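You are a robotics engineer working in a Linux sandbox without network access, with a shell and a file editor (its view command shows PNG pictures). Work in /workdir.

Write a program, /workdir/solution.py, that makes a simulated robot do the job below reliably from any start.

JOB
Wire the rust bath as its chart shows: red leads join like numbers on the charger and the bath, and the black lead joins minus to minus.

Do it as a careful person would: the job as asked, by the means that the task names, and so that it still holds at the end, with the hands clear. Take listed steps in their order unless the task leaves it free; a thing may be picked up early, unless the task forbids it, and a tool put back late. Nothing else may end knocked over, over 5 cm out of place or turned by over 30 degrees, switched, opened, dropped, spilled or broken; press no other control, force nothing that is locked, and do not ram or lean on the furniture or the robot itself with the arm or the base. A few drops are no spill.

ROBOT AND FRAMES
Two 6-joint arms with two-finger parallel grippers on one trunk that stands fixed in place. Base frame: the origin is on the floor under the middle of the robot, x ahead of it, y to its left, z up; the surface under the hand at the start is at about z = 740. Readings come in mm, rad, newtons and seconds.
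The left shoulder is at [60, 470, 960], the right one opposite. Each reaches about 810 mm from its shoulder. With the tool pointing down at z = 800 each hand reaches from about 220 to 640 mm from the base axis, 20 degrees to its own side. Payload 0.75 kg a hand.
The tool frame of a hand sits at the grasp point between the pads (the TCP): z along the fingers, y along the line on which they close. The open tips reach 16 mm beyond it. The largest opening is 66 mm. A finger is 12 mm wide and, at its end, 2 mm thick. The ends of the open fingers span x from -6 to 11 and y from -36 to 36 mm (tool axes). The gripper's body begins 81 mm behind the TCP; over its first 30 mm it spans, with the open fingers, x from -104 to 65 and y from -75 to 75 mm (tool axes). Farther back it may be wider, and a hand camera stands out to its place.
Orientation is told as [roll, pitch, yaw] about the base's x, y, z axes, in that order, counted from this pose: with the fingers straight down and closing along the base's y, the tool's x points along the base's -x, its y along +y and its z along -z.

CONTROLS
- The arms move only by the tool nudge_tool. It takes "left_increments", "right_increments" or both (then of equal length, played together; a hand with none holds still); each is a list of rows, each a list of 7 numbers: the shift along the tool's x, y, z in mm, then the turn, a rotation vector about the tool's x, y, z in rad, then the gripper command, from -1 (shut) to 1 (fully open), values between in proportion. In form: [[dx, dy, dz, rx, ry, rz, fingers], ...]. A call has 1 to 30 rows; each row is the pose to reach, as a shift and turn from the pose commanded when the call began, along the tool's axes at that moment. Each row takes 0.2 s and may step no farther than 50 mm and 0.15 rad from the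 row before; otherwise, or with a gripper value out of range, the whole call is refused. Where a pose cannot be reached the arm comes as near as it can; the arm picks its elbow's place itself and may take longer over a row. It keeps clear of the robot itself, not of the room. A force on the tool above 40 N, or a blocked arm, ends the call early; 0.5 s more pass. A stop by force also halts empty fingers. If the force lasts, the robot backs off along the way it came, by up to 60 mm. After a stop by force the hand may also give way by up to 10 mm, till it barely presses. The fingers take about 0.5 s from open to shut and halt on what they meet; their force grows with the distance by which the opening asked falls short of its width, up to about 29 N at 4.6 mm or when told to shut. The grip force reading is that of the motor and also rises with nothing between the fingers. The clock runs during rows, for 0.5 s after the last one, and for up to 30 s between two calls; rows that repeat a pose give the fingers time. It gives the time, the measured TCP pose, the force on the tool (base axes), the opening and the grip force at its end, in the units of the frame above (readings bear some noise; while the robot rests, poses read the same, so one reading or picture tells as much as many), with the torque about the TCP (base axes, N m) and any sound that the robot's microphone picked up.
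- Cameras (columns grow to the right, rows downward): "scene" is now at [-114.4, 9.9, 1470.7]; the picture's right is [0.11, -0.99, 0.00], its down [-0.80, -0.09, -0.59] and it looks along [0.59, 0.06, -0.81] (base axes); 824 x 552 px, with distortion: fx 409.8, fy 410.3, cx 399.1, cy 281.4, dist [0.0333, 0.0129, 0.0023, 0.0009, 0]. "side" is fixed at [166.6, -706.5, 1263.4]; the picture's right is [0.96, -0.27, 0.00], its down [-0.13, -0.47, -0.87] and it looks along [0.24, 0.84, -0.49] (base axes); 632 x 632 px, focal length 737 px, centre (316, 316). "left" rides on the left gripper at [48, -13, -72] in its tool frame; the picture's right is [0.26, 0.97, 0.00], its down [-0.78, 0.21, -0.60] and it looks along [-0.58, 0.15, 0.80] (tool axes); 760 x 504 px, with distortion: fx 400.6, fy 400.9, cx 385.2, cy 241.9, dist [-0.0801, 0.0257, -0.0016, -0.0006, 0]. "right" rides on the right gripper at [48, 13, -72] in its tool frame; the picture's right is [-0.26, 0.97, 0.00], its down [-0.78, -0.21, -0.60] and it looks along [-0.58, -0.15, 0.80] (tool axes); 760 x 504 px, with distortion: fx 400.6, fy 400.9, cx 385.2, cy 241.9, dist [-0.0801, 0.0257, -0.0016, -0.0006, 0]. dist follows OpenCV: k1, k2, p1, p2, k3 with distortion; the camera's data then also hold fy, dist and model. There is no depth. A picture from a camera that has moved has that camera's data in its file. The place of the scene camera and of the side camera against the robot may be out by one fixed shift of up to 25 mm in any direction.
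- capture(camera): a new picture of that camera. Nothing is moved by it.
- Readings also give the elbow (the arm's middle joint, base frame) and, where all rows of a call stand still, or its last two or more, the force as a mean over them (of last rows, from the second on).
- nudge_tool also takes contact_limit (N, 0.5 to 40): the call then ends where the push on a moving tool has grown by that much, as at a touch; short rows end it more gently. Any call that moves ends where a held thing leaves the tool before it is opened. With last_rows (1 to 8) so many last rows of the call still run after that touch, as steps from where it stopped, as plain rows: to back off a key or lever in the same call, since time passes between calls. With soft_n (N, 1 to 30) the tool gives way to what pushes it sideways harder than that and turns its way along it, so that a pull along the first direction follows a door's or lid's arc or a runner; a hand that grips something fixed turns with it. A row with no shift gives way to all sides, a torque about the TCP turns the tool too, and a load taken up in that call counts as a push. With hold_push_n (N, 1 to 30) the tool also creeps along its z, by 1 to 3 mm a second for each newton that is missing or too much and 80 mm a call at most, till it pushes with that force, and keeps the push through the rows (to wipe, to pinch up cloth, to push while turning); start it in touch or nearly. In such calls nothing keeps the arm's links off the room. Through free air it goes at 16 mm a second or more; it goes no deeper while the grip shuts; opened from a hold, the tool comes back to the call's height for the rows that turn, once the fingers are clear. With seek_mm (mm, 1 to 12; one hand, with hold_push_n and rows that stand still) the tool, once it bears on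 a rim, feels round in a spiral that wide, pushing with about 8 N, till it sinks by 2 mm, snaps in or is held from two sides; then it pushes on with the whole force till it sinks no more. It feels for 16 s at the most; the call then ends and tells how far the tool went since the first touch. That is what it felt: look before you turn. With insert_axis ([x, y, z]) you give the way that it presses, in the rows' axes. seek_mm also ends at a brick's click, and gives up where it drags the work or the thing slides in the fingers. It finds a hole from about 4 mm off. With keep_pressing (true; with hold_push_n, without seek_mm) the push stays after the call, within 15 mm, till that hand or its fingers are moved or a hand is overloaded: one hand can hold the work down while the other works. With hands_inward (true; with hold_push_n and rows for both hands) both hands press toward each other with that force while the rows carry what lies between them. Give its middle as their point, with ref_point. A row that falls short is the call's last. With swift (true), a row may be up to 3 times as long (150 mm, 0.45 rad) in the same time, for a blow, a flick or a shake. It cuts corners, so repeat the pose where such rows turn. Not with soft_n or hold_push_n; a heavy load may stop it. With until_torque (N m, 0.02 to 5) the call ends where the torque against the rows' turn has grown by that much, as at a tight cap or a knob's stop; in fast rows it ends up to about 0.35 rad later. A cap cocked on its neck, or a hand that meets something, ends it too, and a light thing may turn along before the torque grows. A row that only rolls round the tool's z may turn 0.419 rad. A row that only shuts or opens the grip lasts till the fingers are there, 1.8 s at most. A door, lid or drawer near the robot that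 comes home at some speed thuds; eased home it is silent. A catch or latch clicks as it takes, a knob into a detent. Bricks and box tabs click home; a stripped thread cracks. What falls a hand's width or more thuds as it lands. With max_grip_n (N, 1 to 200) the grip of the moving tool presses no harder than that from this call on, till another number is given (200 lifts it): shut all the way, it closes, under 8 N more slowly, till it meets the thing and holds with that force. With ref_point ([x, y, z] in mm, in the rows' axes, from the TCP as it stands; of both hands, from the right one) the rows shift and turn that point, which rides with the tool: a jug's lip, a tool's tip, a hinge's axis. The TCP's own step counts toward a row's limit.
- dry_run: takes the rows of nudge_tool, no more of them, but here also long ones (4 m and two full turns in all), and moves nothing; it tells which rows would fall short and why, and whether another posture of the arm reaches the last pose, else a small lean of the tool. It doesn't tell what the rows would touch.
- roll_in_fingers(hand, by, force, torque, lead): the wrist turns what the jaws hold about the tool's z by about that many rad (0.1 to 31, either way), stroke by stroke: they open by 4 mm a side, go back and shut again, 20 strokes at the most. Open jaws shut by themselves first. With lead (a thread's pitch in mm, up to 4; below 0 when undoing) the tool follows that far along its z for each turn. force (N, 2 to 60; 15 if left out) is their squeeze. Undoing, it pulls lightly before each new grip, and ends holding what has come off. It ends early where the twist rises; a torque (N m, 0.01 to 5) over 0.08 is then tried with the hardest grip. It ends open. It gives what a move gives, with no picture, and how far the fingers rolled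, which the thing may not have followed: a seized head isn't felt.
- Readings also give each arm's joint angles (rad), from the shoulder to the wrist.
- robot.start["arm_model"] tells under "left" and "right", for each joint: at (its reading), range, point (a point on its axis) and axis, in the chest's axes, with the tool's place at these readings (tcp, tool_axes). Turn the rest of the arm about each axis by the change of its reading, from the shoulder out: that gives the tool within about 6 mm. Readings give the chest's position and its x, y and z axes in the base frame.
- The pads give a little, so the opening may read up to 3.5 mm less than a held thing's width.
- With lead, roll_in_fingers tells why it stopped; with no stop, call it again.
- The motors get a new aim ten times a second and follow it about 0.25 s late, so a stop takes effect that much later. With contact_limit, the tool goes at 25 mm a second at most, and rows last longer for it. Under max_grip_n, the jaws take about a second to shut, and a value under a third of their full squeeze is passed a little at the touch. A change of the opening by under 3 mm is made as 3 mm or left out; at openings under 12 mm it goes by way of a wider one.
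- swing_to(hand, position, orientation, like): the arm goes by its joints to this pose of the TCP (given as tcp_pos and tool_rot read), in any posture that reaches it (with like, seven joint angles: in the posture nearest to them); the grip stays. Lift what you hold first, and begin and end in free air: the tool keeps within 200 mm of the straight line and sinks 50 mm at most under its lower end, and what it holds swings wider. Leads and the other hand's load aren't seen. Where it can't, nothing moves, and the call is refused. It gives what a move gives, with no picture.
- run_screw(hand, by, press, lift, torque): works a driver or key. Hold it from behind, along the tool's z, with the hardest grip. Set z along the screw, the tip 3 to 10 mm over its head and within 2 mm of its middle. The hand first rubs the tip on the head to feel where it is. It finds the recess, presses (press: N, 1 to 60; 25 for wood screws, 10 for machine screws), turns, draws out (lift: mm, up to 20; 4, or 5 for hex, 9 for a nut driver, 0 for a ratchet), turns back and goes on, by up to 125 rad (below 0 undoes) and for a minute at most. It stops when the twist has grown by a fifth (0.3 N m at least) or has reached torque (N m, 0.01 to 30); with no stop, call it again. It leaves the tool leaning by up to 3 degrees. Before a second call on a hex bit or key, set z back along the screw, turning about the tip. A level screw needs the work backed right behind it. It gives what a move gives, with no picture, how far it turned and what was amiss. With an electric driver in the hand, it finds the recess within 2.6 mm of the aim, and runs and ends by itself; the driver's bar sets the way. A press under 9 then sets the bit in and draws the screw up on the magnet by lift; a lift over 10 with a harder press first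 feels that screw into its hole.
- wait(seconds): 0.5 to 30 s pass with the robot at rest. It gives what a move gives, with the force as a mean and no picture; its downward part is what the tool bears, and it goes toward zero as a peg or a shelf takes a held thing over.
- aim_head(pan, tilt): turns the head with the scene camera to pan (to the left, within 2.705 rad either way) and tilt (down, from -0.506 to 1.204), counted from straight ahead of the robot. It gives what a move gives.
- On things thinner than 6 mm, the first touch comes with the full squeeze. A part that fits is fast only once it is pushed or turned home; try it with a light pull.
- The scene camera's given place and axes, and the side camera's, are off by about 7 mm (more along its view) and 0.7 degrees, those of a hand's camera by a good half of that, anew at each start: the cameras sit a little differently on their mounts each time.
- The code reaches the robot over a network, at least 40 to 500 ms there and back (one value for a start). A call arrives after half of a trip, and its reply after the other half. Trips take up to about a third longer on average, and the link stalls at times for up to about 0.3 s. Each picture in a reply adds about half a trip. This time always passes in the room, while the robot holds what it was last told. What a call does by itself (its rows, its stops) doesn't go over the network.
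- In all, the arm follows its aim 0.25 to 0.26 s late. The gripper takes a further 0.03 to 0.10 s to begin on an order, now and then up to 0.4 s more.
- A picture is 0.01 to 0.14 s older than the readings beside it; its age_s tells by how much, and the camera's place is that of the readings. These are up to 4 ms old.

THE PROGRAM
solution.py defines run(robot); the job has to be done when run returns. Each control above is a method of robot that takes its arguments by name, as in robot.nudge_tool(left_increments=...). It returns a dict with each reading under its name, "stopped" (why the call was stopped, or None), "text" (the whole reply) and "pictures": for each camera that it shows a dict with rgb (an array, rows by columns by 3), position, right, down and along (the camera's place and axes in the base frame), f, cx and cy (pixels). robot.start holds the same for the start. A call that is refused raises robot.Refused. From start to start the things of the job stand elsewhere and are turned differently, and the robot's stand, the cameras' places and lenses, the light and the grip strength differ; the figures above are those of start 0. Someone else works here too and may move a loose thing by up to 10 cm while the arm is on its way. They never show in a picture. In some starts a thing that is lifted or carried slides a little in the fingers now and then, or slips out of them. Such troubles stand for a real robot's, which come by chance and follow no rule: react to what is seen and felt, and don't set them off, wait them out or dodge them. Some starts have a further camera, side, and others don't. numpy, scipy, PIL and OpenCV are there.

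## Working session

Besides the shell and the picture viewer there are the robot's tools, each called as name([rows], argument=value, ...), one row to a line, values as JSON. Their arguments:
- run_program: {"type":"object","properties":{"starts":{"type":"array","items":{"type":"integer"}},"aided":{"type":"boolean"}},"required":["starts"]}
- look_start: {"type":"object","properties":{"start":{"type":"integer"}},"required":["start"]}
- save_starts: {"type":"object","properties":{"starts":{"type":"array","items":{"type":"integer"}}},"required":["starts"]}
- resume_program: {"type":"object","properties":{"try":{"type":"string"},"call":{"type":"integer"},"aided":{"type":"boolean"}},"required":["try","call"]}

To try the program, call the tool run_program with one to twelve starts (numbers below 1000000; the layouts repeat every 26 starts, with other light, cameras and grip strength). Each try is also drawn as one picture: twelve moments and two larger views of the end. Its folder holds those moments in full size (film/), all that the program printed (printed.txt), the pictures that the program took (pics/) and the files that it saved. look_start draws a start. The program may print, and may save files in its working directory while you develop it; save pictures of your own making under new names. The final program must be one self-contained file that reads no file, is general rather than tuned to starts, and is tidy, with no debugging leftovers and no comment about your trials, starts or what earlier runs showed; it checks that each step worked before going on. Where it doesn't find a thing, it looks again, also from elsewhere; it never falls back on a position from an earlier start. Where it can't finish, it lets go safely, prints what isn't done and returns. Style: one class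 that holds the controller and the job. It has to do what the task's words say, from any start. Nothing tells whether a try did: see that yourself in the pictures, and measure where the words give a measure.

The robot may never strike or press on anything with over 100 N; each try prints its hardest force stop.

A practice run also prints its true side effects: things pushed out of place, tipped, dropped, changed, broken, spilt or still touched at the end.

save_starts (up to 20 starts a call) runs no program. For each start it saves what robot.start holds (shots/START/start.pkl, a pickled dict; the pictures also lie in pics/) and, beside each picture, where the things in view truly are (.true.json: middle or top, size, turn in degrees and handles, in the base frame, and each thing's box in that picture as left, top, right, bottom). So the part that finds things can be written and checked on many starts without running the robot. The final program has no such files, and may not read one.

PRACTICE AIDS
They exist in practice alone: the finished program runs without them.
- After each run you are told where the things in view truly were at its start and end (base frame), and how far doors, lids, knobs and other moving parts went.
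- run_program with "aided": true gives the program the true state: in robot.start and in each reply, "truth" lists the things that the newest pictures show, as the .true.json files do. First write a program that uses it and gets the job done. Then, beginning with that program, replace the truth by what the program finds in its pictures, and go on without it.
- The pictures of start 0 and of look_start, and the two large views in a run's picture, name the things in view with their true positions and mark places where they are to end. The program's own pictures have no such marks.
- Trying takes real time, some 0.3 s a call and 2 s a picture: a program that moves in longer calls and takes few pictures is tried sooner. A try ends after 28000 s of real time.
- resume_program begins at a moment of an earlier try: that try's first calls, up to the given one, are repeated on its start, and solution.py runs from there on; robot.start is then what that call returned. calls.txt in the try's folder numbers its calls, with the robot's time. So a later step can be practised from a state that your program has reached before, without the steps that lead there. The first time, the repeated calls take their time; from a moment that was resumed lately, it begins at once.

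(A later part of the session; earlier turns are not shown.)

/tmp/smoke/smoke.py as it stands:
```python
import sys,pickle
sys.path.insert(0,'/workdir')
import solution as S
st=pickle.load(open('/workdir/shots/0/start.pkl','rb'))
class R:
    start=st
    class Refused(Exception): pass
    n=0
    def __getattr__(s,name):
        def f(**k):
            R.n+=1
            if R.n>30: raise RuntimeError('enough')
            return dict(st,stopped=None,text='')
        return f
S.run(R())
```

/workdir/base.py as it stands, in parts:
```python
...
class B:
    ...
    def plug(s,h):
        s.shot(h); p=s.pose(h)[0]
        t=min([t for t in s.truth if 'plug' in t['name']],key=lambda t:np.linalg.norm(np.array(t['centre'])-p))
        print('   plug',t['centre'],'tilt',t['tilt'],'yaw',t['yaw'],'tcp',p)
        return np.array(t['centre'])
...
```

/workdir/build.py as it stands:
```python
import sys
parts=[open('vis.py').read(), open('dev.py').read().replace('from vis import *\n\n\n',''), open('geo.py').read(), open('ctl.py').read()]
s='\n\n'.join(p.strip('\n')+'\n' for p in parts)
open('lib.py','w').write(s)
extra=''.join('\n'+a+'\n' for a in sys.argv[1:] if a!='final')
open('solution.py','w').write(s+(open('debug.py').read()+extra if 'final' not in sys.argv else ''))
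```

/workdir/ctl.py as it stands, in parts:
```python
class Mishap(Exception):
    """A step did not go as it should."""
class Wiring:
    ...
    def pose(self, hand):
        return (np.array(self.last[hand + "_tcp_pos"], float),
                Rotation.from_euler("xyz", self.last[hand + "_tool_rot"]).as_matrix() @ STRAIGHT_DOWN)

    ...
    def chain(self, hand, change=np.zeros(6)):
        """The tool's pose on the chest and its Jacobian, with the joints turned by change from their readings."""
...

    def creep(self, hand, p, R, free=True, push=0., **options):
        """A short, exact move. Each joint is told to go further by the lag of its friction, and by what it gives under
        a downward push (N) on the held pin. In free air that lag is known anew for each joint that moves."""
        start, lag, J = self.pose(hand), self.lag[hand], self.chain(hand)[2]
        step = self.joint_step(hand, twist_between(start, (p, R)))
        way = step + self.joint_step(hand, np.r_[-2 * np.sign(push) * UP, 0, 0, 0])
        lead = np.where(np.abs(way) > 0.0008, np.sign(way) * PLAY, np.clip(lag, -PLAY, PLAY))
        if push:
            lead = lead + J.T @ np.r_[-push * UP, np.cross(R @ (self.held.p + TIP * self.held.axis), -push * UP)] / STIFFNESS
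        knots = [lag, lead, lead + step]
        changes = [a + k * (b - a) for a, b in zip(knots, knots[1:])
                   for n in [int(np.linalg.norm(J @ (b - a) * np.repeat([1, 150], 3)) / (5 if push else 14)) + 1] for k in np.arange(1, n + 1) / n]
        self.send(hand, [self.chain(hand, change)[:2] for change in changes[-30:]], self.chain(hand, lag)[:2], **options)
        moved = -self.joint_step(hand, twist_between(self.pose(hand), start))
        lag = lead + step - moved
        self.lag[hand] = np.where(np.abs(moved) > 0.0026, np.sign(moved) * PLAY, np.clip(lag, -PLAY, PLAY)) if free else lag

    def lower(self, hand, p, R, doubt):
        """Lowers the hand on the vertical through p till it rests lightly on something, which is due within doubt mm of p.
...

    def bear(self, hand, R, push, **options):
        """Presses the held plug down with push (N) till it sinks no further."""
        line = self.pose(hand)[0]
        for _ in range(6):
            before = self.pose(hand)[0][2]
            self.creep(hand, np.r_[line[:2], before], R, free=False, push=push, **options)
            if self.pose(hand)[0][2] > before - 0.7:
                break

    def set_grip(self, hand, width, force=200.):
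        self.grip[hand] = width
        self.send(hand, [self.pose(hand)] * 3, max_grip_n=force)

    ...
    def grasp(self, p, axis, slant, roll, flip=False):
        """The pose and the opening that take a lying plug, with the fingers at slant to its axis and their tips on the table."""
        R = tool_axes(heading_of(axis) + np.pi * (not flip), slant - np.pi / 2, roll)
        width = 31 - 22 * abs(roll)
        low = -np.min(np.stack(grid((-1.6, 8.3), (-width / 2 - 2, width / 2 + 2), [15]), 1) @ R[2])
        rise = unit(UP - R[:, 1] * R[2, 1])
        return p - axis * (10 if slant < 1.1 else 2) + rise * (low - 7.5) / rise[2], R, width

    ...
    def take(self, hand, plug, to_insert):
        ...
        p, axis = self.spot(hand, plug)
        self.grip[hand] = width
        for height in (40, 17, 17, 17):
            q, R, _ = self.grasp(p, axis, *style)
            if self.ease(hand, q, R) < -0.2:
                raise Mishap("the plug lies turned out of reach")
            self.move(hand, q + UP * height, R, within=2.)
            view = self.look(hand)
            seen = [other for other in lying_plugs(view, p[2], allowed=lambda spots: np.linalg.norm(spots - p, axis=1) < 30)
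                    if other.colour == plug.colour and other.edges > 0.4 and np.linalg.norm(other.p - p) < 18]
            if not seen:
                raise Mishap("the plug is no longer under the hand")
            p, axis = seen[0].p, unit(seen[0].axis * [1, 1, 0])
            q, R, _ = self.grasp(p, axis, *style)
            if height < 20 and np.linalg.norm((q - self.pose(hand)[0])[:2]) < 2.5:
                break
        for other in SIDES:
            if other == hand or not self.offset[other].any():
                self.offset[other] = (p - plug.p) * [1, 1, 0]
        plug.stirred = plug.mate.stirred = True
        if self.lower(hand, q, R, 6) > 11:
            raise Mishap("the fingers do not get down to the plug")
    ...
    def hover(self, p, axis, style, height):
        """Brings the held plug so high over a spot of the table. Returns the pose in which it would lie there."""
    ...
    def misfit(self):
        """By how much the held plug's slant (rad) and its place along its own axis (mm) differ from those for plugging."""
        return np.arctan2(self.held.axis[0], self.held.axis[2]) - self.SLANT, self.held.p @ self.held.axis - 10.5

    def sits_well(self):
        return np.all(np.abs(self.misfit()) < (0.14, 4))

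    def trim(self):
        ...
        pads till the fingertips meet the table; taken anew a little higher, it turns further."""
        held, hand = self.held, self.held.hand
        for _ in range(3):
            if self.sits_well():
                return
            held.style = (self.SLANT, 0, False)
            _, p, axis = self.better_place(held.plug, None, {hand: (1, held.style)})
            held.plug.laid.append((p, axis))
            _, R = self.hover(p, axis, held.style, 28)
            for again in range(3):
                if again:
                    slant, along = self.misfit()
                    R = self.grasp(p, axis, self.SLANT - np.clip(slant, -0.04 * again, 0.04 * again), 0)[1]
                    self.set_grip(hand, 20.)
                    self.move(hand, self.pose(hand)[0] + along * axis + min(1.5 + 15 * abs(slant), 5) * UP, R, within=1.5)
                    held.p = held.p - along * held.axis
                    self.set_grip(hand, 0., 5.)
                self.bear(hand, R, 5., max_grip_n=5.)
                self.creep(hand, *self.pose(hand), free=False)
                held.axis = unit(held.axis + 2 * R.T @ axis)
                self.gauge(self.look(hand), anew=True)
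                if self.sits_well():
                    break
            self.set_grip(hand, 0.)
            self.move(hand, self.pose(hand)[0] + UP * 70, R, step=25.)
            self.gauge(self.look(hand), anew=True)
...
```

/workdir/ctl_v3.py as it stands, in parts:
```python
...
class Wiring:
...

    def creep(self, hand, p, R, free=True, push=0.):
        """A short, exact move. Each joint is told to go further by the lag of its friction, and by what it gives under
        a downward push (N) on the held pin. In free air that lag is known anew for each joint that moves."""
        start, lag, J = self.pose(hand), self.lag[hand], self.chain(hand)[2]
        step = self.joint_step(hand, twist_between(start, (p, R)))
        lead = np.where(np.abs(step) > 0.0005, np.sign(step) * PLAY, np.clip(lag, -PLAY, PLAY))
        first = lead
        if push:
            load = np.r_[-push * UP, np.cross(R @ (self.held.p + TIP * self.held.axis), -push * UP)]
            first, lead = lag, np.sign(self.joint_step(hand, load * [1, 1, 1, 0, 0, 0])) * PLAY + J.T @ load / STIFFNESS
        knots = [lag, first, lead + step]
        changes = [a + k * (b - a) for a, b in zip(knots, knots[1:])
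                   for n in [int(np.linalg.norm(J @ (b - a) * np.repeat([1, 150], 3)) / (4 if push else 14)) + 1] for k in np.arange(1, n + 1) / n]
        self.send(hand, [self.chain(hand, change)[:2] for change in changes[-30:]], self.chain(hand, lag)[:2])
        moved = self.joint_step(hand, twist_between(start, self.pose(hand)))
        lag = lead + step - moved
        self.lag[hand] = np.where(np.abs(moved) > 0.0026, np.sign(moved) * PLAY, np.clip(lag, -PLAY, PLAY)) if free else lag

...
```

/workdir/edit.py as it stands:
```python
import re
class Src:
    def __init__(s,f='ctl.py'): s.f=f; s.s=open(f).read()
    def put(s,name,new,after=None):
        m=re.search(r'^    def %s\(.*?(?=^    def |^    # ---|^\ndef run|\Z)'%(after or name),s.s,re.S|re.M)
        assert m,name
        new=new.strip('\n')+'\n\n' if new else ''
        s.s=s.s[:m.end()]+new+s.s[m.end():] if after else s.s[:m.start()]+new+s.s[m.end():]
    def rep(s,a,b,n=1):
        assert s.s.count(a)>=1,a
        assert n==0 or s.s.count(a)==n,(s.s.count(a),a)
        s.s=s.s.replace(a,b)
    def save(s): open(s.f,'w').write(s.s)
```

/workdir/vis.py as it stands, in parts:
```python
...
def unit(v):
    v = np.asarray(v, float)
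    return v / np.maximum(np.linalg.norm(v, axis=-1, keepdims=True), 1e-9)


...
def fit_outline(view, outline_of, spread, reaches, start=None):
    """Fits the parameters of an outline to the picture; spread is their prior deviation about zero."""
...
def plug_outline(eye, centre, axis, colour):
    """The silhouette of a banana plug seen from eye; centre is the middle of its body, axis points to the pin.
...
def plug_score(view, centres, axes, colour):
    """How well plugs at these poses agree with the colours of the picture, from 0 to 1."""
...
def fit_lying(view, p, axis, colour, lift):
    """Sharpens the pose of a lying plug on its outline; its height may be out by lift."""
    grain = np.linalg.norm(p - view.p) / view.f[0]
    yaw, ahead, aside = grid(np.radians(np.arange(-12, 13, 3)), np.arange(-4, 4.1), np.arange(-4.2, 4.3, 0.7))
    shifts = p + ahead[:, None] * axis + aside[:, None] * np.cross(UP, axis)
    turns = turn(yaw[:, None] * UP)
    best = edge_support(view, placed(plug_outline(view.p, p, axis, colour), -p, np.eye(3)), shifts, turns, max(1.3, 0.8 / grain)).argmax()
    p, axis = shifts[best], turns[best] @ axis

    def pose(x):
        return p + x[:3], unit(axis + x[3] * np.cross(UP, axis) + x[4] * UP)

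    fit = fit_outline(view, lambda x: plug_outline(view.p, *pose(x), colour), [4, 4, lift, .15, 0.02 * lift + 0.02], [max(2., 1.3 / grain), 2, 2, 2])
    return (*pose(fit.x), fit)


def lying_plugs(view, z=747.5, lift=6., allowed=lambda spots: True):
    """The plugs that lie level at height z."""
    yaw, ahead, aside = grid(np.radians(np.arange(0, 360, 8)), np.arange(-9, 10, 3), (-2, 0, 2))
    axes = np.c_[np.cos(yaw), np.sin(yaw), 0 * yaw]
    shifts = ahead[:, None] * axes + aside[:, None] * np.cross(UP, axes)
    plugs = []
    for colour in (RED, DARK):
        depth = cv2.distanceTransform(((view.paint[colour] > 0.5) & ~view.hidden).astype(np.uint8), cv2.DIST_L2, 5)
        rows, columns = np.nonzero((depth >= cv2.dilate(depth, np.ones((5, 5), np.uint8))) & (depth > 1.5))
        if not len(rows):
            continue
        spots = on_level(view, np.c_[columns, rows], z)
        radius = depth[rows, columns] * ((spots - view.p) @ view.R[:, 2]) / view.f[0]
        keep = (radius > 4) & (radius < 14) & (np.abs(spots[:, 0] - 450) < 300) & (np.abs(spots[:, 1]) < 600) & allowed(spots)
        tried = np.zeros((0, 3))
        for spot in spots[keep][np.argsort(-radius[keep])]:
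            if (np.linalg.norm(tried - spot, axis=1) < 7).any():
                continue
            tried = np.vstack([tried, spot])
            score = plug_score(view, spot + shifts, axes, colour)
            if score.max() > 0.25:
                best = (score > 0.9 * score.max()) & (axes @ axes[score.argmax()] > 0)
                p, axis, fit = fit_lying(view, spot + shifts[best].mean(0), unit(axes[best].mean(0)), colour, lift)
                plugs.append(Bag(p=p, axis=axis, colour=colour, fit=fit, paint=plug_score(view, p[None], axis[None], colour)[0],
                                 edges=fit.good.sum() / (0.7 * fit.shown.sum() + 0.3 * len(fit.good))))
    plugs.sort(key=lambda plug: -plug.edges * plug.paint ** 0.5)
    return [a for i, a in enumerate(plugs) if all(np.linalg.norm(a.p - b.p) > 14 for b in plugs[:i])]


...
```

View /workdir/v/b.png

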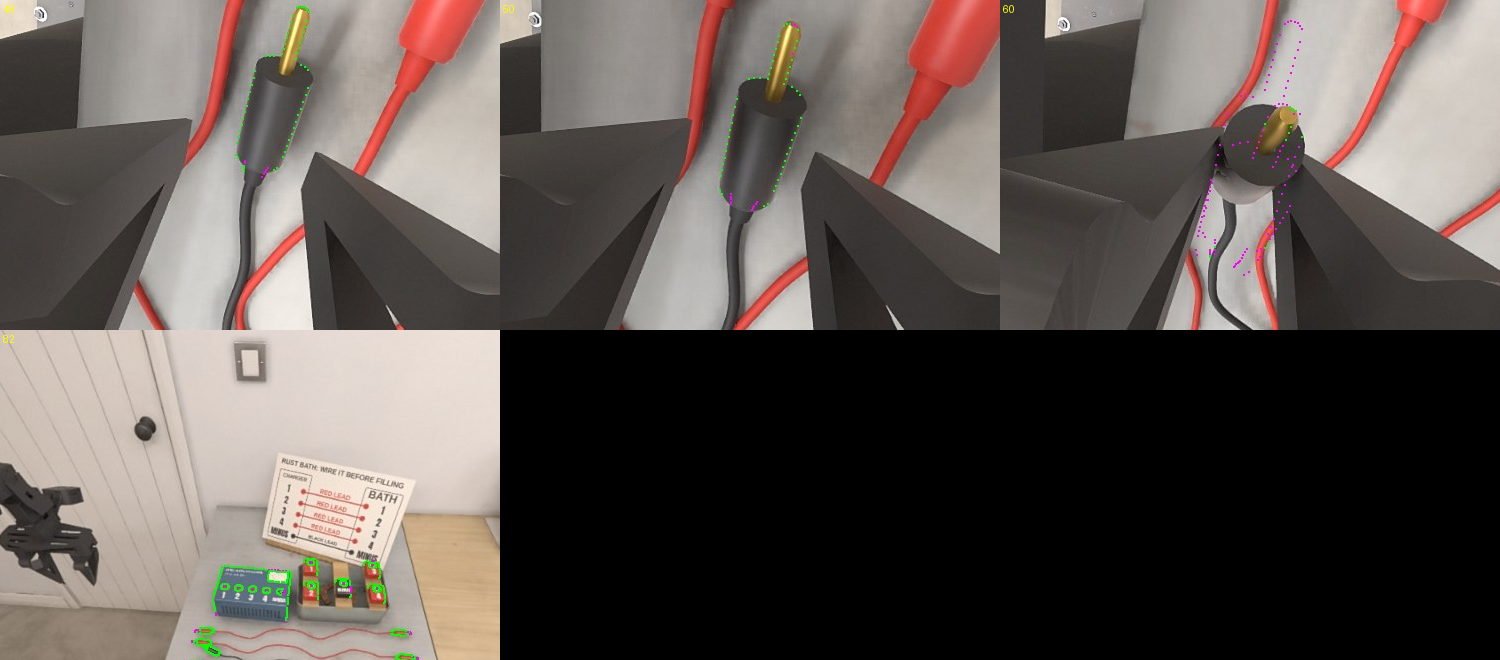

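View /workdir/v/a.png

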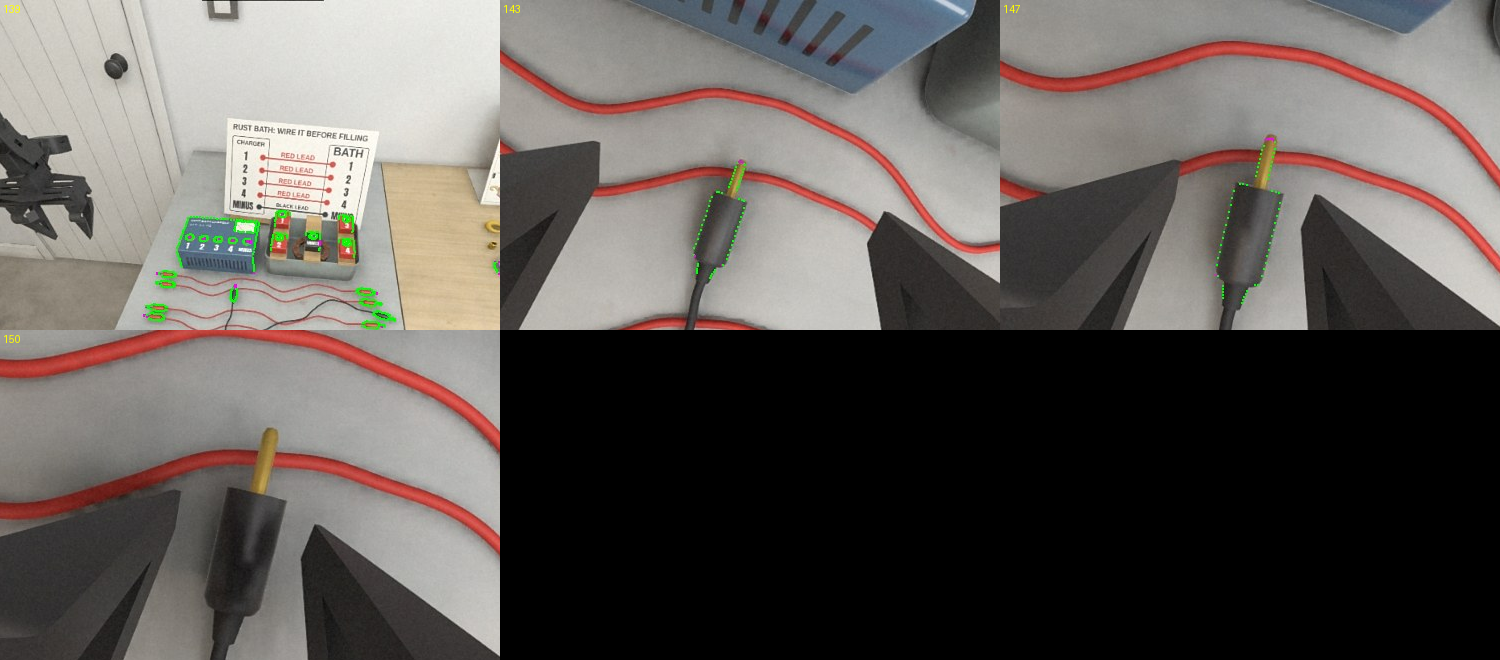

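```bash
cd /workdir && cat > ed3.py <<'E'
from edit import Src
s=Src('vis.py')
s.rep('''    fit = fit_outline(view, lambda x: plug_outline(view.p, *pose(x), colour), [4, 4, lift, .15, 0.02 * lift + 0.02], [max(2., 1.3 / grain), 2, 2, 2])
    return (*pose(fit.x), fit)
''','''    fit = fit_outline(view, lambda x: plug_outline(view.p, *pose(x), colour), [4, 4, lift, .15, 0.02 * lift + 0.02], [max(2., 1.3 / grain), 2, 2, 2])
    p, axis = pose(fit.x)
    return Bag(p=p, axis=axis, colour=colour, fit=fit, paint=plug_score(view, p[None], axis[None], colour)[0],
               edges=fit.good.sum() / (0.7 * fit.shown.sum() + 0.3 * len(fit.good)))
''')
s.rep('''                p, axis, fit = fit_lying(view, spot + shifts[best].mean(0), unit(axes[best].mean(0)), colour, lift)
                plugs.append(Bag(p=p, axis=axis, colour=colour, fit=fit, paint=plug_score(view, p[None], axis[None], colour)[0],
                                 edges=fit.good.sum() / (0.7 * fit.shown.sum() + 0.3 * len(fit.good))))
''','''                plugs.append(fit_lying(view, spot + shifts[best].mean(0), unit(axes[best].mean(0)), colour, lift))
''')
s.save()
s=Src('ctl.py')
s.rep('''            seen = [other for other in lying_plugs(view, p[2], allowed=lambda spots: np.linalg.norm(spots - p, axis=1) < 30)
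                    if other.colour == plug.colour and other.edges > 0.4 and np.linalg.norm(other.p - p) < 18]
            if not seen:
                raise Mishap("the plug is no longer under the hand")
            p, axis = seen[0].p, unit(seen[0].axis * [1, 1, 0])
''','''            fits = lying_plugs(view, p[2], allowed=lambda spots: np.linalg.norm(spots - p, axis=1) < 30)
            seen = max([other for other in fits if other.colour == plug.colour and np.linalg.norm(other.p - p) < 18]
                       + [fit_lying(view, p, axis, plug.colour, 6.)], key=lambda other: other.edges)
            if seen.edges < 0.45:
                raise Mishap("the plug is no longer under the hand")
            p, axis = seen.p, unit(seen.axis * [1, 1, 0])
''')
s.rep("(10 if slant < 1.1 else 2)","(10 if slant < 1.1 else 3.5)")
s.rep('''            _, R = self.hover(p, axis, held.style, 28)
''','''            q, R = self.hover(p, axis, held.style, 28)
            self.set_grip(hand, 0., 5.)
            self.lower(hand, q, R, 11)
''')
s.rep('''                    slant, along = self.misfit()
''','''                    slant, along = self.misfit()
                    along = along - np.clip(along, -2, 2)
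''')
s.rep("self.bear(hand, R, 5., max_grip_n=5.)","self.bear(hand, R, 5.)")
s.rep("def bear(self, hand, R, push, **options):","def bear(self, hand, R, push):")
s.rep("free=False, push=push, **options)","free=False, push=push)")
s.rep("def creep(self, hand, p, R, free=True, push=0., **options):","def creep(self, hand, p, R, free=True, push=0.):")
s.rep("self.chain(hand, lag)[:2], **options)","self.chain(hand, lag)[:2])")
s.rep('''        return np.arctan2(self.held.axis[0], self.held.axis[2]) - self.SLANT, self.held.p @ self.held.axis - 10.5
''','''        return (np.arctan2(self.held.axis[0], self.held.axis[2]) - self.SLANT,
                self.held.p @ [np.sin(self.SLANT), 0, np.cos(self.SLANT)] - 11)
''')
s.rep("(0.14, 4))","(0.14, 4.5))")
s.save()
E
python3 ed3.py && python3 build.py 'LIMIT=6' && cd /tmp/smoke && python3 smoke.py | tail -2
```

```text
RuntimeError: enough
```

run_program(starts=[0,6,20,3,1,12,7,9], aided=true)

```text
start 0: the program ran to its end; ended at 941 s after 741 calls; force stops 0; side effects: none; picture: runs/030_start0/film.png
truly, at the start (base frame, mm): red lead middle [229.0, 30.0, 743.0]; red banana plug middle [233.0, 299.0, 747.0], turned 178.0 degrees; red banana plug middle [225.0, -239.0, 747.0], turned 177.0 degrees; red lead middle [272.0, 58.0, 743.0]; red banana plug middle [269.0, 327.0, 747.0], turned 179.0 degrees; red banana plug middle [276.0, -211.0, 747.0], turned 179.0 degrees; red lead middle [352.0, 27.0, 743.0]; red banana plug middle [352.0, 296.0, 747.0], turned -180.0 degrees; red banana plug middle [352.0, -242.0, 747.0], turned 180.0 degrees; red lead middle [417.0, 65.0, 743.0]; red banana plug middle [427.0, 333.0, 747.0], turned 176.0 degrees; red banana plug middle [406.0, -204.0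, 747.0], turned 176.0 degrees; black lead middle [319.0, 6.0, 743.0]; black banana plug middle [316.0, 275.0, 747.0], turned 179.0 degrees; black banana plug middle [322.0, -263.0, 747.0], turned 179.0 degrees; grey rust bath middle [516.0, -92.0, 793.0], turned -90.0 degrees
truly, at the end (base frame, mm): red lead middle [315.0, -7.0, 745.0]; red banana plug middle [405.0, 227.0, 752.0], turned 109.0 degrees; red banana plug middle [222.0, -253.0, 748.0], turned -9.0 degrees; red lead middle [426.0, 37.0, 813.0]; red banana plug middle [500.0, 205.0, 831.0], turned 4.0 degrees; red banana plug middle [295.0, -166.0, 748.0], turned 160.0 degrees; red lead middle [434.0, 5.0, 806.0]; red banana plug middle [504.0, 167.0, 831.0], turned 2.0 degrees; red banana plug middle [351.0, -213.0, 748.0], turned 170.0 degrees; red lead middle [456.0, -2.0, 807.0]; red banana plug middle [507.0, 129.0, 832.0], turned -43.0 degrees; red banana plug middle [418.0, -234.0, 748.0], turned -1.0 degrees; black lead middle [402.0, -37.0, 789.0]; black banana plug middle [510.0, 91.0, 831.0], turned 1.0 degrees; black banana plug middle [320.0, -256.0, 748.0], turned 170.0 degrees; blue charger middle [521.0, 168.0, 780.0], turned -85.0 degrees
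gave up

start 6: the program ran to its end; ended at 608 s after 485 calls; force stops 0; side effects: none; picture: runs/030_start6/film.png
truly, at the start (base frame, mm): red lead middle [238.0, -7.0, 743.0]; red banana plug middle [240.0, 262.0, 747.0], turned 178.0 degrees; red banana plug middle [236.0, -276.0, 747.0], turned 178.0 degrees; red lead middle [280.0, -34.0, 743.0]; red banana plug middle [274.0, 235.0, 747.0], turned 180.0 degrees; red banana plug middle [286.0, -303.0, 747.0], turned 179.0 degrees; red lead middle [352.0, -23.0, 743.0]; red banana plug middle [352.0, 246.0, 747.0], turned -180.0 degrees; red banana plug middle [352.0, -292.0, 747.0], turned 180.0 degrees; red lead middle [422.0, -28.0, 743.0]; red banana plug middle [431.0, 241.0, 747.0], turned 177.0 degrees; red banana plug middle [413.0, -297.0, 747.0], turned 176.0 degrees; black lead middle [319.0, -20.0, 743.0]; black banana plug middle [319.0, 249.0, 747.0], turned -180.0 degrees; black banana plug middle [319.0, -289.0, 747.0], turned 180.0 degrees; blue charger middle [533.0, 120.0, 780.0], turned -90.0 degrees
truly, at the end (base frame, mm): red lead middle [445.0, 30.0, 815.0]; red banana plug middle [516.0, 197.0, 832.0], turned 2.0 degrees; red banana plug middle [296.0, -156.0, 748.0], turned 145.0 degrees; red lead middle [445.0, -2.0, 806.0]; red banana plug middle [516.0, 159.0, 831.0], turned -1.0 degrees; red banana plug middle [317.0, -204.0, 748.0], turned 156.0 degrees; red lead middle [434.0, -34.0, 801.0]; red banana plug middle [516.0, 121.0, 831.0], turned -2.0 degrees; red banana plug middle [361.0, -252.0, 748.0], turned 179.0 degrees; red lead middle [446.0, -59.0, 794.0]; red banana plug middle [516.0, 83.0, 831.0], turned -1.0 degrees; red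 banana plug middle [411.0, -285.0, 748.0], turned 180.0 degrees; black lead middle [435.0, -75.0, 810.0]; black banana plug middle [516.0, 45.0, 831.0], turned -1.0 degrees; black banana plug middle [331.0, -288.0, 748.0], turned -13.0 degrees; grey rust bath middle [541.0, -120.0, 793.0], turned -92.0 degrees
gave up

start 20: the program ran to its end; ended at 549 s after 343 calls; force stops 0; side effects: none; picture: runs/030_start20/film.png
truly, at the start (base frame, mm): red lead middle [275.0, 155.0, 743.0]; red banana plug middle [269.0, 424.0, 747.0], turned 180.0 degrees; red banana plug middle [281.0, -114.0, 747.0], turned 179.0 degrees; red lead middle [326.0, 141.0, 743.0]; red banana plug middle [323.0, 410.0, 747.0], turned 179.0 degrees; red banana plug middle [329.0, -128.0, 747.0], turned 179.0 degrees; red lead middle [462.0, 123.0, 743.0]; red banana plug middle [472.0, 397.0, 747.0], turned 167.0 degrees; red banana plug middle [494.0, -141.0, 747.0], turned 180.0 degrees; red lead middle [420.0, 124.0, 743.0]; red banana plug middle [416.0, 393.0, 747.0], turned -180.0 degrees; red banana plug middle [425.0, -145.0, 747.0], turned 179.0 degrees; black lead middle [363.0, 105.0, 743.0]; black banana plug middle [365.0, 374.0, 747.0], turned 178.0 degrees; black banana plug middle [362.0, -164.0, 747.0], turned 178.0 degrees; grey rust bath middle [551.0, 28.0, 793.0], turned -93.0 degrees
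truly, at the end (base frame, mm): red lead middle [275.0, 155.0, 743.0]; red banana plug middle [269.0, 424.0, 747.0], turned 180.0 degrees; red banana plug middle [281.0, -114.0, 747.0], turned 179.0 degrees; red lead middle [326.0, 141.0, 743.0]; red banana plug middle [323.0, 410.0, 747.0], turned -179.0 degrees; red banana plug middle [329.0, -128.0, 747.0], turned -179.0 degrees; red lead middle [469.0, 84.0, 792.0]; red banana plug middle [555.0, 236.0, 832.0], turned -48.0 degrees; red banana plug middle [484.0, -140.0, 748.0], turned 177.0 degrees; red lead middle [430.0, 205.0, 744.0]; red banana plug middle [414.0, 430.0, 748.0], turned -135.0 degrees; red banana plug middle [367.0, -36.0, 748.0], turned -90.0 degrees; black lead middle [452.0, 102.0, 805.0]; black banana plug middle [554.0, 198.0, 831.0], turned -1.0 degrees; black banana plug middle [368.0, -90.0, 748.0], turned 14.0 degrees; grey rust bath middle [551.0, 28.0, 793.0], turned -93.0 degrees
gave up

start 3: the program ran to its end; ended at 1133 s after 706 calls; force stops 0; side effects: none; picture: runs/030_start3/film.png
truly, at the start (base frame, mm): red lead middle [286.0, 76.0, 743.0]; red banana plug middle [300.0, 344.0, 747.0], turned 176.0 degrees; red banana plug middle [272.0, -193.0, 747.0], turned 175.0 degrees; red lead middle [336.0, 75.0, 743.0]; red banana plug middle [336.0, 344.0, 747.0], turned -180.0 degrees; red banana plug middle [336.0, -194.0, 747.0], turned 180.0 degrees; red lead middle [402.0, 77.0, 743.0]; red banana plug middle [402.0, 346.0, 747.0], turned -180.0 degrees; red banana plug middle [402.0, -192.0, 747.0], turned 180.0 degrees; red lead middle [435.0, 85.0, 743.0]; red banana plug middle [435.0, 354.0, 747.0], turned -180.0 degrees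; red banana plug middle [435.0, -184.0, 747.0], turned 180.0 degrees; black lead middle [369.0, 80.0, 743.0]; black banana plug middle [369.0, 349.0, 747.0], turned -180.0 degrees; black banana plug middle [369.0, -189.0, 747.0], turned 180.0 degrees; grey rust bath middle [545.0, -32.0, 793.0], turned -90.0 degrees
truly, at the end (base frame, mm): red lead middle [446.0, 136.0, 810.0]; red banana plug middle [509.0, 294.0, 831.0], turned 1.0 degrees; red banana plug middle [322.0, -55.0, 748.0], turned 150.0 degrees; red lead middle [447.0, 86.0, 812.0]; red banana plug middle [510.0, 256.0, 832.0], turned 2.0 degrees; red banana plug middle [351.0, -130.0, 748.0], turned 167.0 degrees; red lead middle [451.0, 43.0, 810.0]; red banana plug middle [510.0, 218.0, 831.0], turned -1.0 degrees; red banana plug middle [402.0, -185.0, 747.0], turned -178.0 degrees; red lead middle [444.0, 21.0, 788.0]; red banana plug middle [511.0, 180.0, 831.0], turned -4.0 degrees; red banana plug middle [432.0, -214.0, 748.0], turned -175.0 degrees; black lead middle [460.0, 27.0, 806.0]; black banana plug middle [511.0, 142.0, 831.0], turned 1.0 degrees; black banana plug middle [385.0, -191.0, 747.0], turned -4.0 degrees; blue charger middle [527.0, 218.0, 780.0], turned -90.0 degrees
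gave up

start 1: the program ran to its end; ended at 685 s after 542 calls; force stops 0; side effects: rb lead2 a is still touched; picture: runs/030_start1/film.png
truly, at the start (base frame, mm): red lead middle [280.0, 95.0, 743.0]; red banana plug middle [287.0, 364.0, 747.0], turned 177.0 degrees; red banana plug middle [273.0, -174.0, 747.0], turned 177.0 degrees; red lead middle [335.0, 100.0, 743.0]; red banana plug middle [333.0, 369.0, 747.0], turned 179.0 degrees; red banana plug middle [337.0, -169.0, 747.0], turned 179.0 degrees; red lead middle [402.0, 127.0, 743.0]; red banana plug middle [402.0, 396.0, 747.0], turned -180.0 degrees; red banana plug middle [402.0, -142.0, 747.0], turned 180.0 degrees; red lead middle [442.0, 127.0, 743.0]; red banana plug middle [444.0, 396.0, 747.0], turned 178.0 degrees; red banana plug middle [441.0, -142.0, 747.0], turned 178.0 degrees; black lead middle [369.0, 130.0, 743.0]; black banana plug middle [369.0, 399.0, 747.0], turned -180.0 degrees; black banana plug middle [369.0, -139.0, 747.0], turned 180.0 degrees; grey rust bath middle [556.0, 21.0, 793.0], turned -92.0 degrees
truly, at the end (base frame, mm): red lead middle [280.0, 95.0, 743.0]; red banana plug middle [287.0, 364.0, 747.0], turned 177.0 degrees; red banana plug middle [273.0, -174.0, 747.0], turned 177.0 degrees; red lead middle [331.0, 98.0, 743.0]; red banana plug middle [334.0, 363.0, 750.0], turned 53.0 degrees; red banana plug middle [337.0, -170.0, 748.0], turned -179.0 degrees; red lead middle [357.0, 25.0, 764.0]; red banana plug middle [390.0, 204.0, 803.0], turned 78.0 degrees; red banana plug middle [394.0, -194.0, 748.0], turned -18.0 degrees; red lead middle [491.0, 106.0, 816.0]; red banana plug middle [551.0, 236.0, 831.0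], turned -12.0 degrees; red banana plug middle [441.0, -99.0, 748.0], turned 8.0 degrees; black lead middle [502.0, 46.0, 824.0]; black banana plug middle [558.0, 198.0, 831.0], turned -12.0 degrees; black banana plug middle [377.0, -147.0, 748.0], turned -24.0 degrees; blue charger middle [560.0, 276.0, 780.0], turned -79.0 degrees
gave up

start 12: the program ran to its end; ended at 1588 s after 1010 calls; force stops 0; side effects: none; picture: runs/030_start12/film.png
truly, at the start (base frame, mm): red lead middle [238.0, -18.0, 743.0]; red banana plug middle [238.0, 251.0, 747.0], turned 179.0 degrees; red banana plug middle [239.0, -287.0, 747.0], turned 178.0 degrees; red lead middle [286.0, -25.0, 743.0]; red banana plug middle [286.0, 244.0, 747.0], turned -180.0 degrees; red banana plug middle [286.0, -294.0, 747.0], turned 180.0 degrees; red lead middle [352.0, -23.0, 743.0]; red banana plug middle [352.0, 246.0, 747.0], turned -180.0 degrees; red banana plug middle [352.0, -292.0, 747.0], turned 180.0 degrees; red lead middle [409.0, -22.0, 743.0]; red banana plug middle [388.0, 246.0, 747.0], turned -177.0 degrees; red banana plug middle [429.0, -290.0, 747.0], turned -178.0 degrees; black lead middle [319.0, -20.0, 743.0]; black banana plug middle [319.0, 249.0, 747.0], turned -180.0 degrees; black banana plug middle [319.0, -289.0, 747.0], turned 180.0 degrees; blue charger middle [506.0, 121.0, 780.0], turned -92.0 degrees
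truly, at the end (base frame, mm): red lead middle [488.0, 46.0, 869.0]; red banana plug middle [492.0, 197.0, 831.0], turned -5.0 degrees; red banana plug middle [578.0, -37.0, 857.0], turned 152.0 degrees; red lead middle [422.0, 6.0, 797.0]; red banana plug middle [490.0, 159.0, 831.0], turned -8.0 degrees; red banana plug middle [274.0, -158.0, 751.0], turned -128.0 degrees; red lead middle [425.0, -44.0, 805.0]; red banana plug middle [489.0, 121.0, 831.0], turned -5.0 degrees; red banana plug middle [353.0, -270.0, 748.0], turned 173.0 degrees; red lead middle [438.0, -82.0, 804.0]; red banana plug middle [488.0, 83.0, 831.0], turned -5.0 degrees; red banana plug middle [423.0, -296.0, 748.0], turned -160.0 degrees; black lead middle [424.0, -108.0, 804.0]; black banana plug middle [487.0, 45.0, 831.0], turned -26.0 degrees; black banana plug middle [317.0, -310.0, 748.0], turned 164.0 degrees; grey rust bath middle [526.0, -125.0, 793.0], turned -88.0 degrees
gave up

start 7: the program ran to its end; ended at 375 s after 259 calls; force stops 0; side effects: none; picture: runs/030_start7/film.png
truly, at the start (base frame, mm): red lead middle [302.0, 92.0, 743.0]; red banana plug middle [298.0, 361.0, 747.0], turned 180.0 degrees; red banana plug middle [306.0, -177.0, 747.0], turned 179.0 degrees; red lead middle [336.0, 75.0, 743.0]; red banana plug middle [336.0, 344.0, 747.0], turned -180.0 degrees; red banana plug middle [336.0, -194.0, 747.0], turned 180.0 degrees; red lead middle [402.0, 77.0, 743.0]; red banana plug middle [402.0, 346.0, 747.0], turned -180.0 degrees; red banana plug middle [402.0, -192.0, 747.0], turned 180.0 degrees; red lead middle [476.0, 120.0, 743.0]; red banana plug middle [493.0, 388.0, 748.0], turned 111.0 degrees;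 red banana plug middle [459.0, -148.0, 747.0], turned 175.0 degrees; black lead middle [368.0, 67.0, 743.0]; black banana plug middle [367.0, 336.0, 747.0], turned 179.0 degrees; black banana plug middle [369.0, -202.0, 747.0], turned 178.0 degrees; blue charger middle [547.0, 225.0, 780.0], turned -85.0 degrees
truly, at the end (base frame, mm): red lead middle [302.0, 92.0, 743.0]; red banana plug middle [298.0, 361.0, 747.0], turned -179.0 degrees; red banana plug middle [306.0, -177.0, 747.0], turned -179.0 degrees; red lead middle [340.0, 74.0, 743.0]; red banana plug middle [338.0, 343.0, 748.0], turned 8.0 degrees; red banana plug middle [336.0, -194.0, 747.0], turned 180.0 degrees; red lead middle [403.0, 77.0, 743.0]; red banana plug middle [402.0, 347.0, 748.0], turned -179.0 degrees; red banana plug middle [402.0, -192.0, 747.0], turned 180.0 degrees; red lead middle [439.0, 148.0, 746.0]; red banana plug middle [324.0, 205.0, 755.0], turned 101.0 degrees; red banana plug middle [460.0, -94.0, 748.0], turned 174.0 degrees; black lead middle [457.0, 20.0, 806.0]; black banana plug middle [535.0, 139.0, 831.0], turned 7.0 degrees; black banana plug middle [373.0, -197.0, 748.0], turned -11.0 degrees; blue charger middle [536.0, 217.0, 780.0], turned -78.0 degrees
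gave up

start 9: the program ran to its end; ended at 1088 s after 814 calls; force stops 0; side effects: none; picture: runs/030_start9/film.png
truly, at the start (base frame, mm): red lead middle [295.0, 57.0, 743.0]; red banana plug middle [303.0, 325.0, 747.0], turned 177.0 degrees; red banana plug middle [288.0, -212.0, 747.0], turned 176.0 degrees; red lead middle [331.0, 30.0, 743.0]; red banana plug middle [337.0, 299.0, 747.0], turned 177.0 degrees; red banana plug middle [326.0, -239.0, 747.0], turned 177.0 degrees; red lead middle [402.0, 27.0, 743.0]; red banana plug middle [402.0, 296.0, 747.0], turned -180.0 degrees; red banana plug middle [402.0, -242.0, 747.0], turned 180.0 degrees; red lead middle [435.0, 35.0, 743.0]; red banana plug middle [435.0, 304.0, 747.0], turned -180.0 degrees; red banana plug middle [435.0, -234.0, 747.0], turned 180.0 degrees; black lead middle [367.0, 31.0, 743.0]; black banana plug middle [370.0, 300.0, 747.0], turned 178.0 degrees; black banana plug middle [364.0, -238.0, 747.0], turned 177.0 degrees; blue charger middle [525.0, 168.0, 780.0], turned -90.0 degrees
truly, at the end (base frame, mm): red lead middle [515.0, 95.0, 863.0]; red banana plug middle [508.0, 244.0, 831.0], turned -5.0 degrees; red banana plug middle [612.0, 14.0, 857.0], turned -136.0 degrees; red lead middle [499.0, 62.0, 852.0]; red banana plug middle [508.0, 206.0, 831.0], turned -7.0 degrees; red banana plug middle [523.0, 15.0, 860.0], turned -149.0 degrees; red lead middle [459.0, 8.0, 803.0]; red banana plug middle [508.0, 168.0, 831.0], turned -3.0 degrees; red banana plug middle [404.0, -217.0, 748.0], turned 174.0 degrees; red lead middle [467.0, -9.0, 803.0]; red banana plug middle [508.0, 130.0, 831.0], turned -29.0 degrees; red banana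 plug middle [434.0, -231.0, 748.0], turned 177.0 degrees; black lead middle [475.0, -58.0, 817.0]; black banana plug middle [508.0, 92.0, 831.0], turned -6.0 degrees; black banana plug middle [365.0, -259.0, 748.0], turned -18.0 degrees; blue charger middle [525.0, 168.0, 780.0], turned -90.0 degrees
gave up
```

```bash
cd /workdir && ls -la --time-style=full-iso runs/030_start12/log.txt | cut -c30- && python3 ev.py 030 | sed 's/the plug //g'
```

```text
79 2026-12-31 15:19:13.673241474 +0000 runs/030_start12/log.txt
== runs/030_start0
#4 charger minus: TlK[304 262] trim Icminus#19 sweep p SNAP z831
#70 charger 4: TlR[415 321] trim !!#105 slipped out of the fingers
#109 charger 4: TlR[378 291] trim !!#148 does not sit well in the fingers put_back lay
#172 charger 4: TlR[296 233] trim !!#220 slipped out of the fingers
#224 charger 4: TlR[271 233] !!#231 is no longer under the hand
#234 charger 4: TlR[271 233] trim !!#268 slipped out of the fingers
#272 charger 4: TlR[359 206] trim Ic4#332 p p SNAP z832
#382 charger 3: TlR[340 283] trim Ic3#446 sweep p SNAP z831
#497 charger 2: TlR[257 314] trim Ic2#546 sweep p SNAP z831
#596 charger 1: TlR[221 286] trim !!#679 does not take its slant put_back lay
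#706 charger 1: TlR[342 227] trim !!#741 slipped out of the fingers
== runs/030_start1
#4 charger minus: TlK[398 399] trim !!#37 slipped out of the fingers
#41 charger minus: TlK[348 338] trim !!#74 slipped out of the fingers
#78 charger minus: TlK[397 353] trim Icminus#121 p SNAP z831
#156 charger 4: TlR[474 395] trim !!#196 does not sit well in the fingers put_back !!#202 slipped out of the fingers
#206 charger 4: TlR[396 372] trim !!#244 slipped out of the fingers
#248 charger 4: TlR[364 314] trim !!#294 slipped out of the fingers
#298 charger 4: TlR[353 298] trim Ic4#346 p SNAP z831
#383 charger 3: TlR[432 395] trim !!#452 slipped out of the fingers
#456 charger 3: TlR[474 367] trim !!#542 does not take its slant
== runs/030_start12
#4 charger minus: TlK[307 234] trim !!#38 slipped out of the fingers
#42 charger minus: TlK[235 195] trim !!#76 slipped out of the fingers
#80 charger minus: TlK[304 201] trim Icminus#163 p SNAP z831
#202 charger 4: TlR[377 232] trim !!#270 slipped out of the fingers
#274 charger 4: TlR[282 154] trim Ic4#318 p p SNAP z831
#371 charger 3: TlR[340 231] trim !!#440 does not sit well in the fingers put_back lay
#462 charger 3: TlR[291 144] trim Ic3#506 p SNAP z831
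#544 charger 2: TlR[275 238] trim Ic2#561 p p SNAP z831
#610 charger 1: TlR[220 240] trim Ic1#652 p p SNAP z831
#711 bath 1: TrR[288 -153] trim Ib1#751 p regrip p SNAP z857
#807 bath 2: TrR[312 -192] trim Ib2#852 sweep p !!#892 does not sit well in the fingers put_back lay OUT:socket minus of the charger
#918 charger minus: search !!#963 a plug is nowhere to be seen
#965 charger minus: search !!#1010 a plug is nowhere to be seen
== runs/030_start20
#4 charger minus: TlK[378 388] trim Icminus#20 p SNAP z831
#63 charger 4: TlR[489 413] trim !!#102 slipped out of the fingers
#106 charger 4: TlR[475 378] trim !!#142 slipped out of the fingers
#146 charger 4: TlR[378 349] trim Ic4#213 sweep p regrip p SNAP z832
#281 charger 3: pickrR[443 -130] lay OUT:socket minus of the charger
#316 charger minus: pickrK[382 -67] !!#319 is not where it was
#322 charger minus: pickrK[382 -67] !!#325 is not where it was
#328 charger minus: pickrK[383 -68] !!#331 is not where it was
#334 charger minus: pickrK[383 -66] !!#337 is not where it was
#340 charger minus: pickrK[382 -67] !!#343 is not where it was
== runs/030_start3
#4 charger minus: TlK[395 338] trim Icminus#80 p SNAP z831
#126 charger 4: picklR[461 341] lay
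#161 charger 4: TlR[381 304] trim !!#196 does not sit well in the fingers put_back lay
#218 charger 4: TlR[375 299] trim !!#255 does not sit well in the fingers put_back lay
#279 charger 4: TlR[391 230] trim Ic4#301 p SNAP z831
#339 charger 3: TlR[428 335] trim Ic3#414 p SNAP z831
#456 charger 2: search TlR[347 362] trim Ic2#519 p regrip p SNAP z832
#573 charger 1: TlR[326 333] trim Ic1#592 p SNAP z831 OUT:socket minus of the charger
#647 charger minus: rake !!#647 is out of the hands' reach
#648 charger minus: rake !!#648 is out of the hands' reach
#649 charger minus: search !!#699 a plug is nowhere to be seen
#701 charger minus: rake !!#701 is out of the hands' reach
#702 charger minus: search rake !!#706 is out of the hands' reach
== runs/030_start6
#4 charger minus: TlK[350 240] !!#7 is not where it was
#10 charger minus: TlK[350 240] trim Icminus#29 p p p sweep p SNAP z831
#127 charger 4: TlR[464 232] trim !!#176 does not sit well in the fingers put_back lay
#200 charger 4: TlR[339 190] trim Ic4#219 sweep p SNAP z831
#270 charger 3: TlR[384 237] trim Ic3#289 p SNAP z831
#329 charger 2: TlR[304 226] trim Ic2#349 p SNAP z831
#387 charger 1: TlR[270 254] trim Ic1#431 p SNAP z831 OUT:socket minus of the charger
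#468 charger minus: rake !!#471 is not where it was
#474 charger minus: rake !!#474 is out of the hands' reach
#475 charger minus: rake !!#478 is not where it was
#481 charger minus: rake !!#481 is out of the hands' reach
#482 charger minus: rake !!#485 is not where it was
== runs/030_start7
#4 charger minus: TlK[376 322] trim Icminus#24 sweep p regrip p SNAP z831
#91 charger 4: TlR[500 374] trim !!#130 does not sit well in the fingers put_back lay
#155 charger 4: TlR[350 252] trim Ic4#197 !!#200 does not sit well in the fingers put_back lay
#212 charger 4: search TlR[338 206] !!#219 is not where it was
#222 charger 4: search TlR[340 206] !!#229 is not where it was
#232 charger 4: search TlR[339 205] !!#239 is not where it was
#242 charger 4: search TlR[339 205] !!#249 is not where it was
#252 charger 4: search TlR[339 205] !!#259 is not where it was
== runs/030_start9
#4 charger minus: TlK[383 305] trim !!#35 slipped out of the fingers
#39 charger minus: TlK[318 261] trim !!#71 slipped out of the fingers
#75 charger minus: TlK[383 247] trim Icminus#137 p SNAP z831
#179 charger 4: TlR[450 309] trim Ic4#214 p SNAP z831
#253 charger 3: TlR[416 301] trim !!#287 slipped out of the fingers
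#291 charger 3: TlR[385 264] trim !!#326 slipped out of the fingers
#330 charger 3: TlR[339 210] trim Ic3#371 p SNAP z831
#409 charger 2: TlR[352 305] trim Ic2#426 p SNAP z831
#465 charger 1: TlR[312 334] trim Ic1#482 sweep p SNAP z831
#532 bath 1: TrR[337 -95] trim Ib1#576 p SNAP z857
#615 bath 2: TrR[358 -168] trim Ib2#729 p regrip p regrip p !!#799 slipped out of the fingers
#803 bath 2: picklR[531 134] !!#807 is not where it was
#811 bath 2: TlR[530 135] !!#814 is not where it was
```

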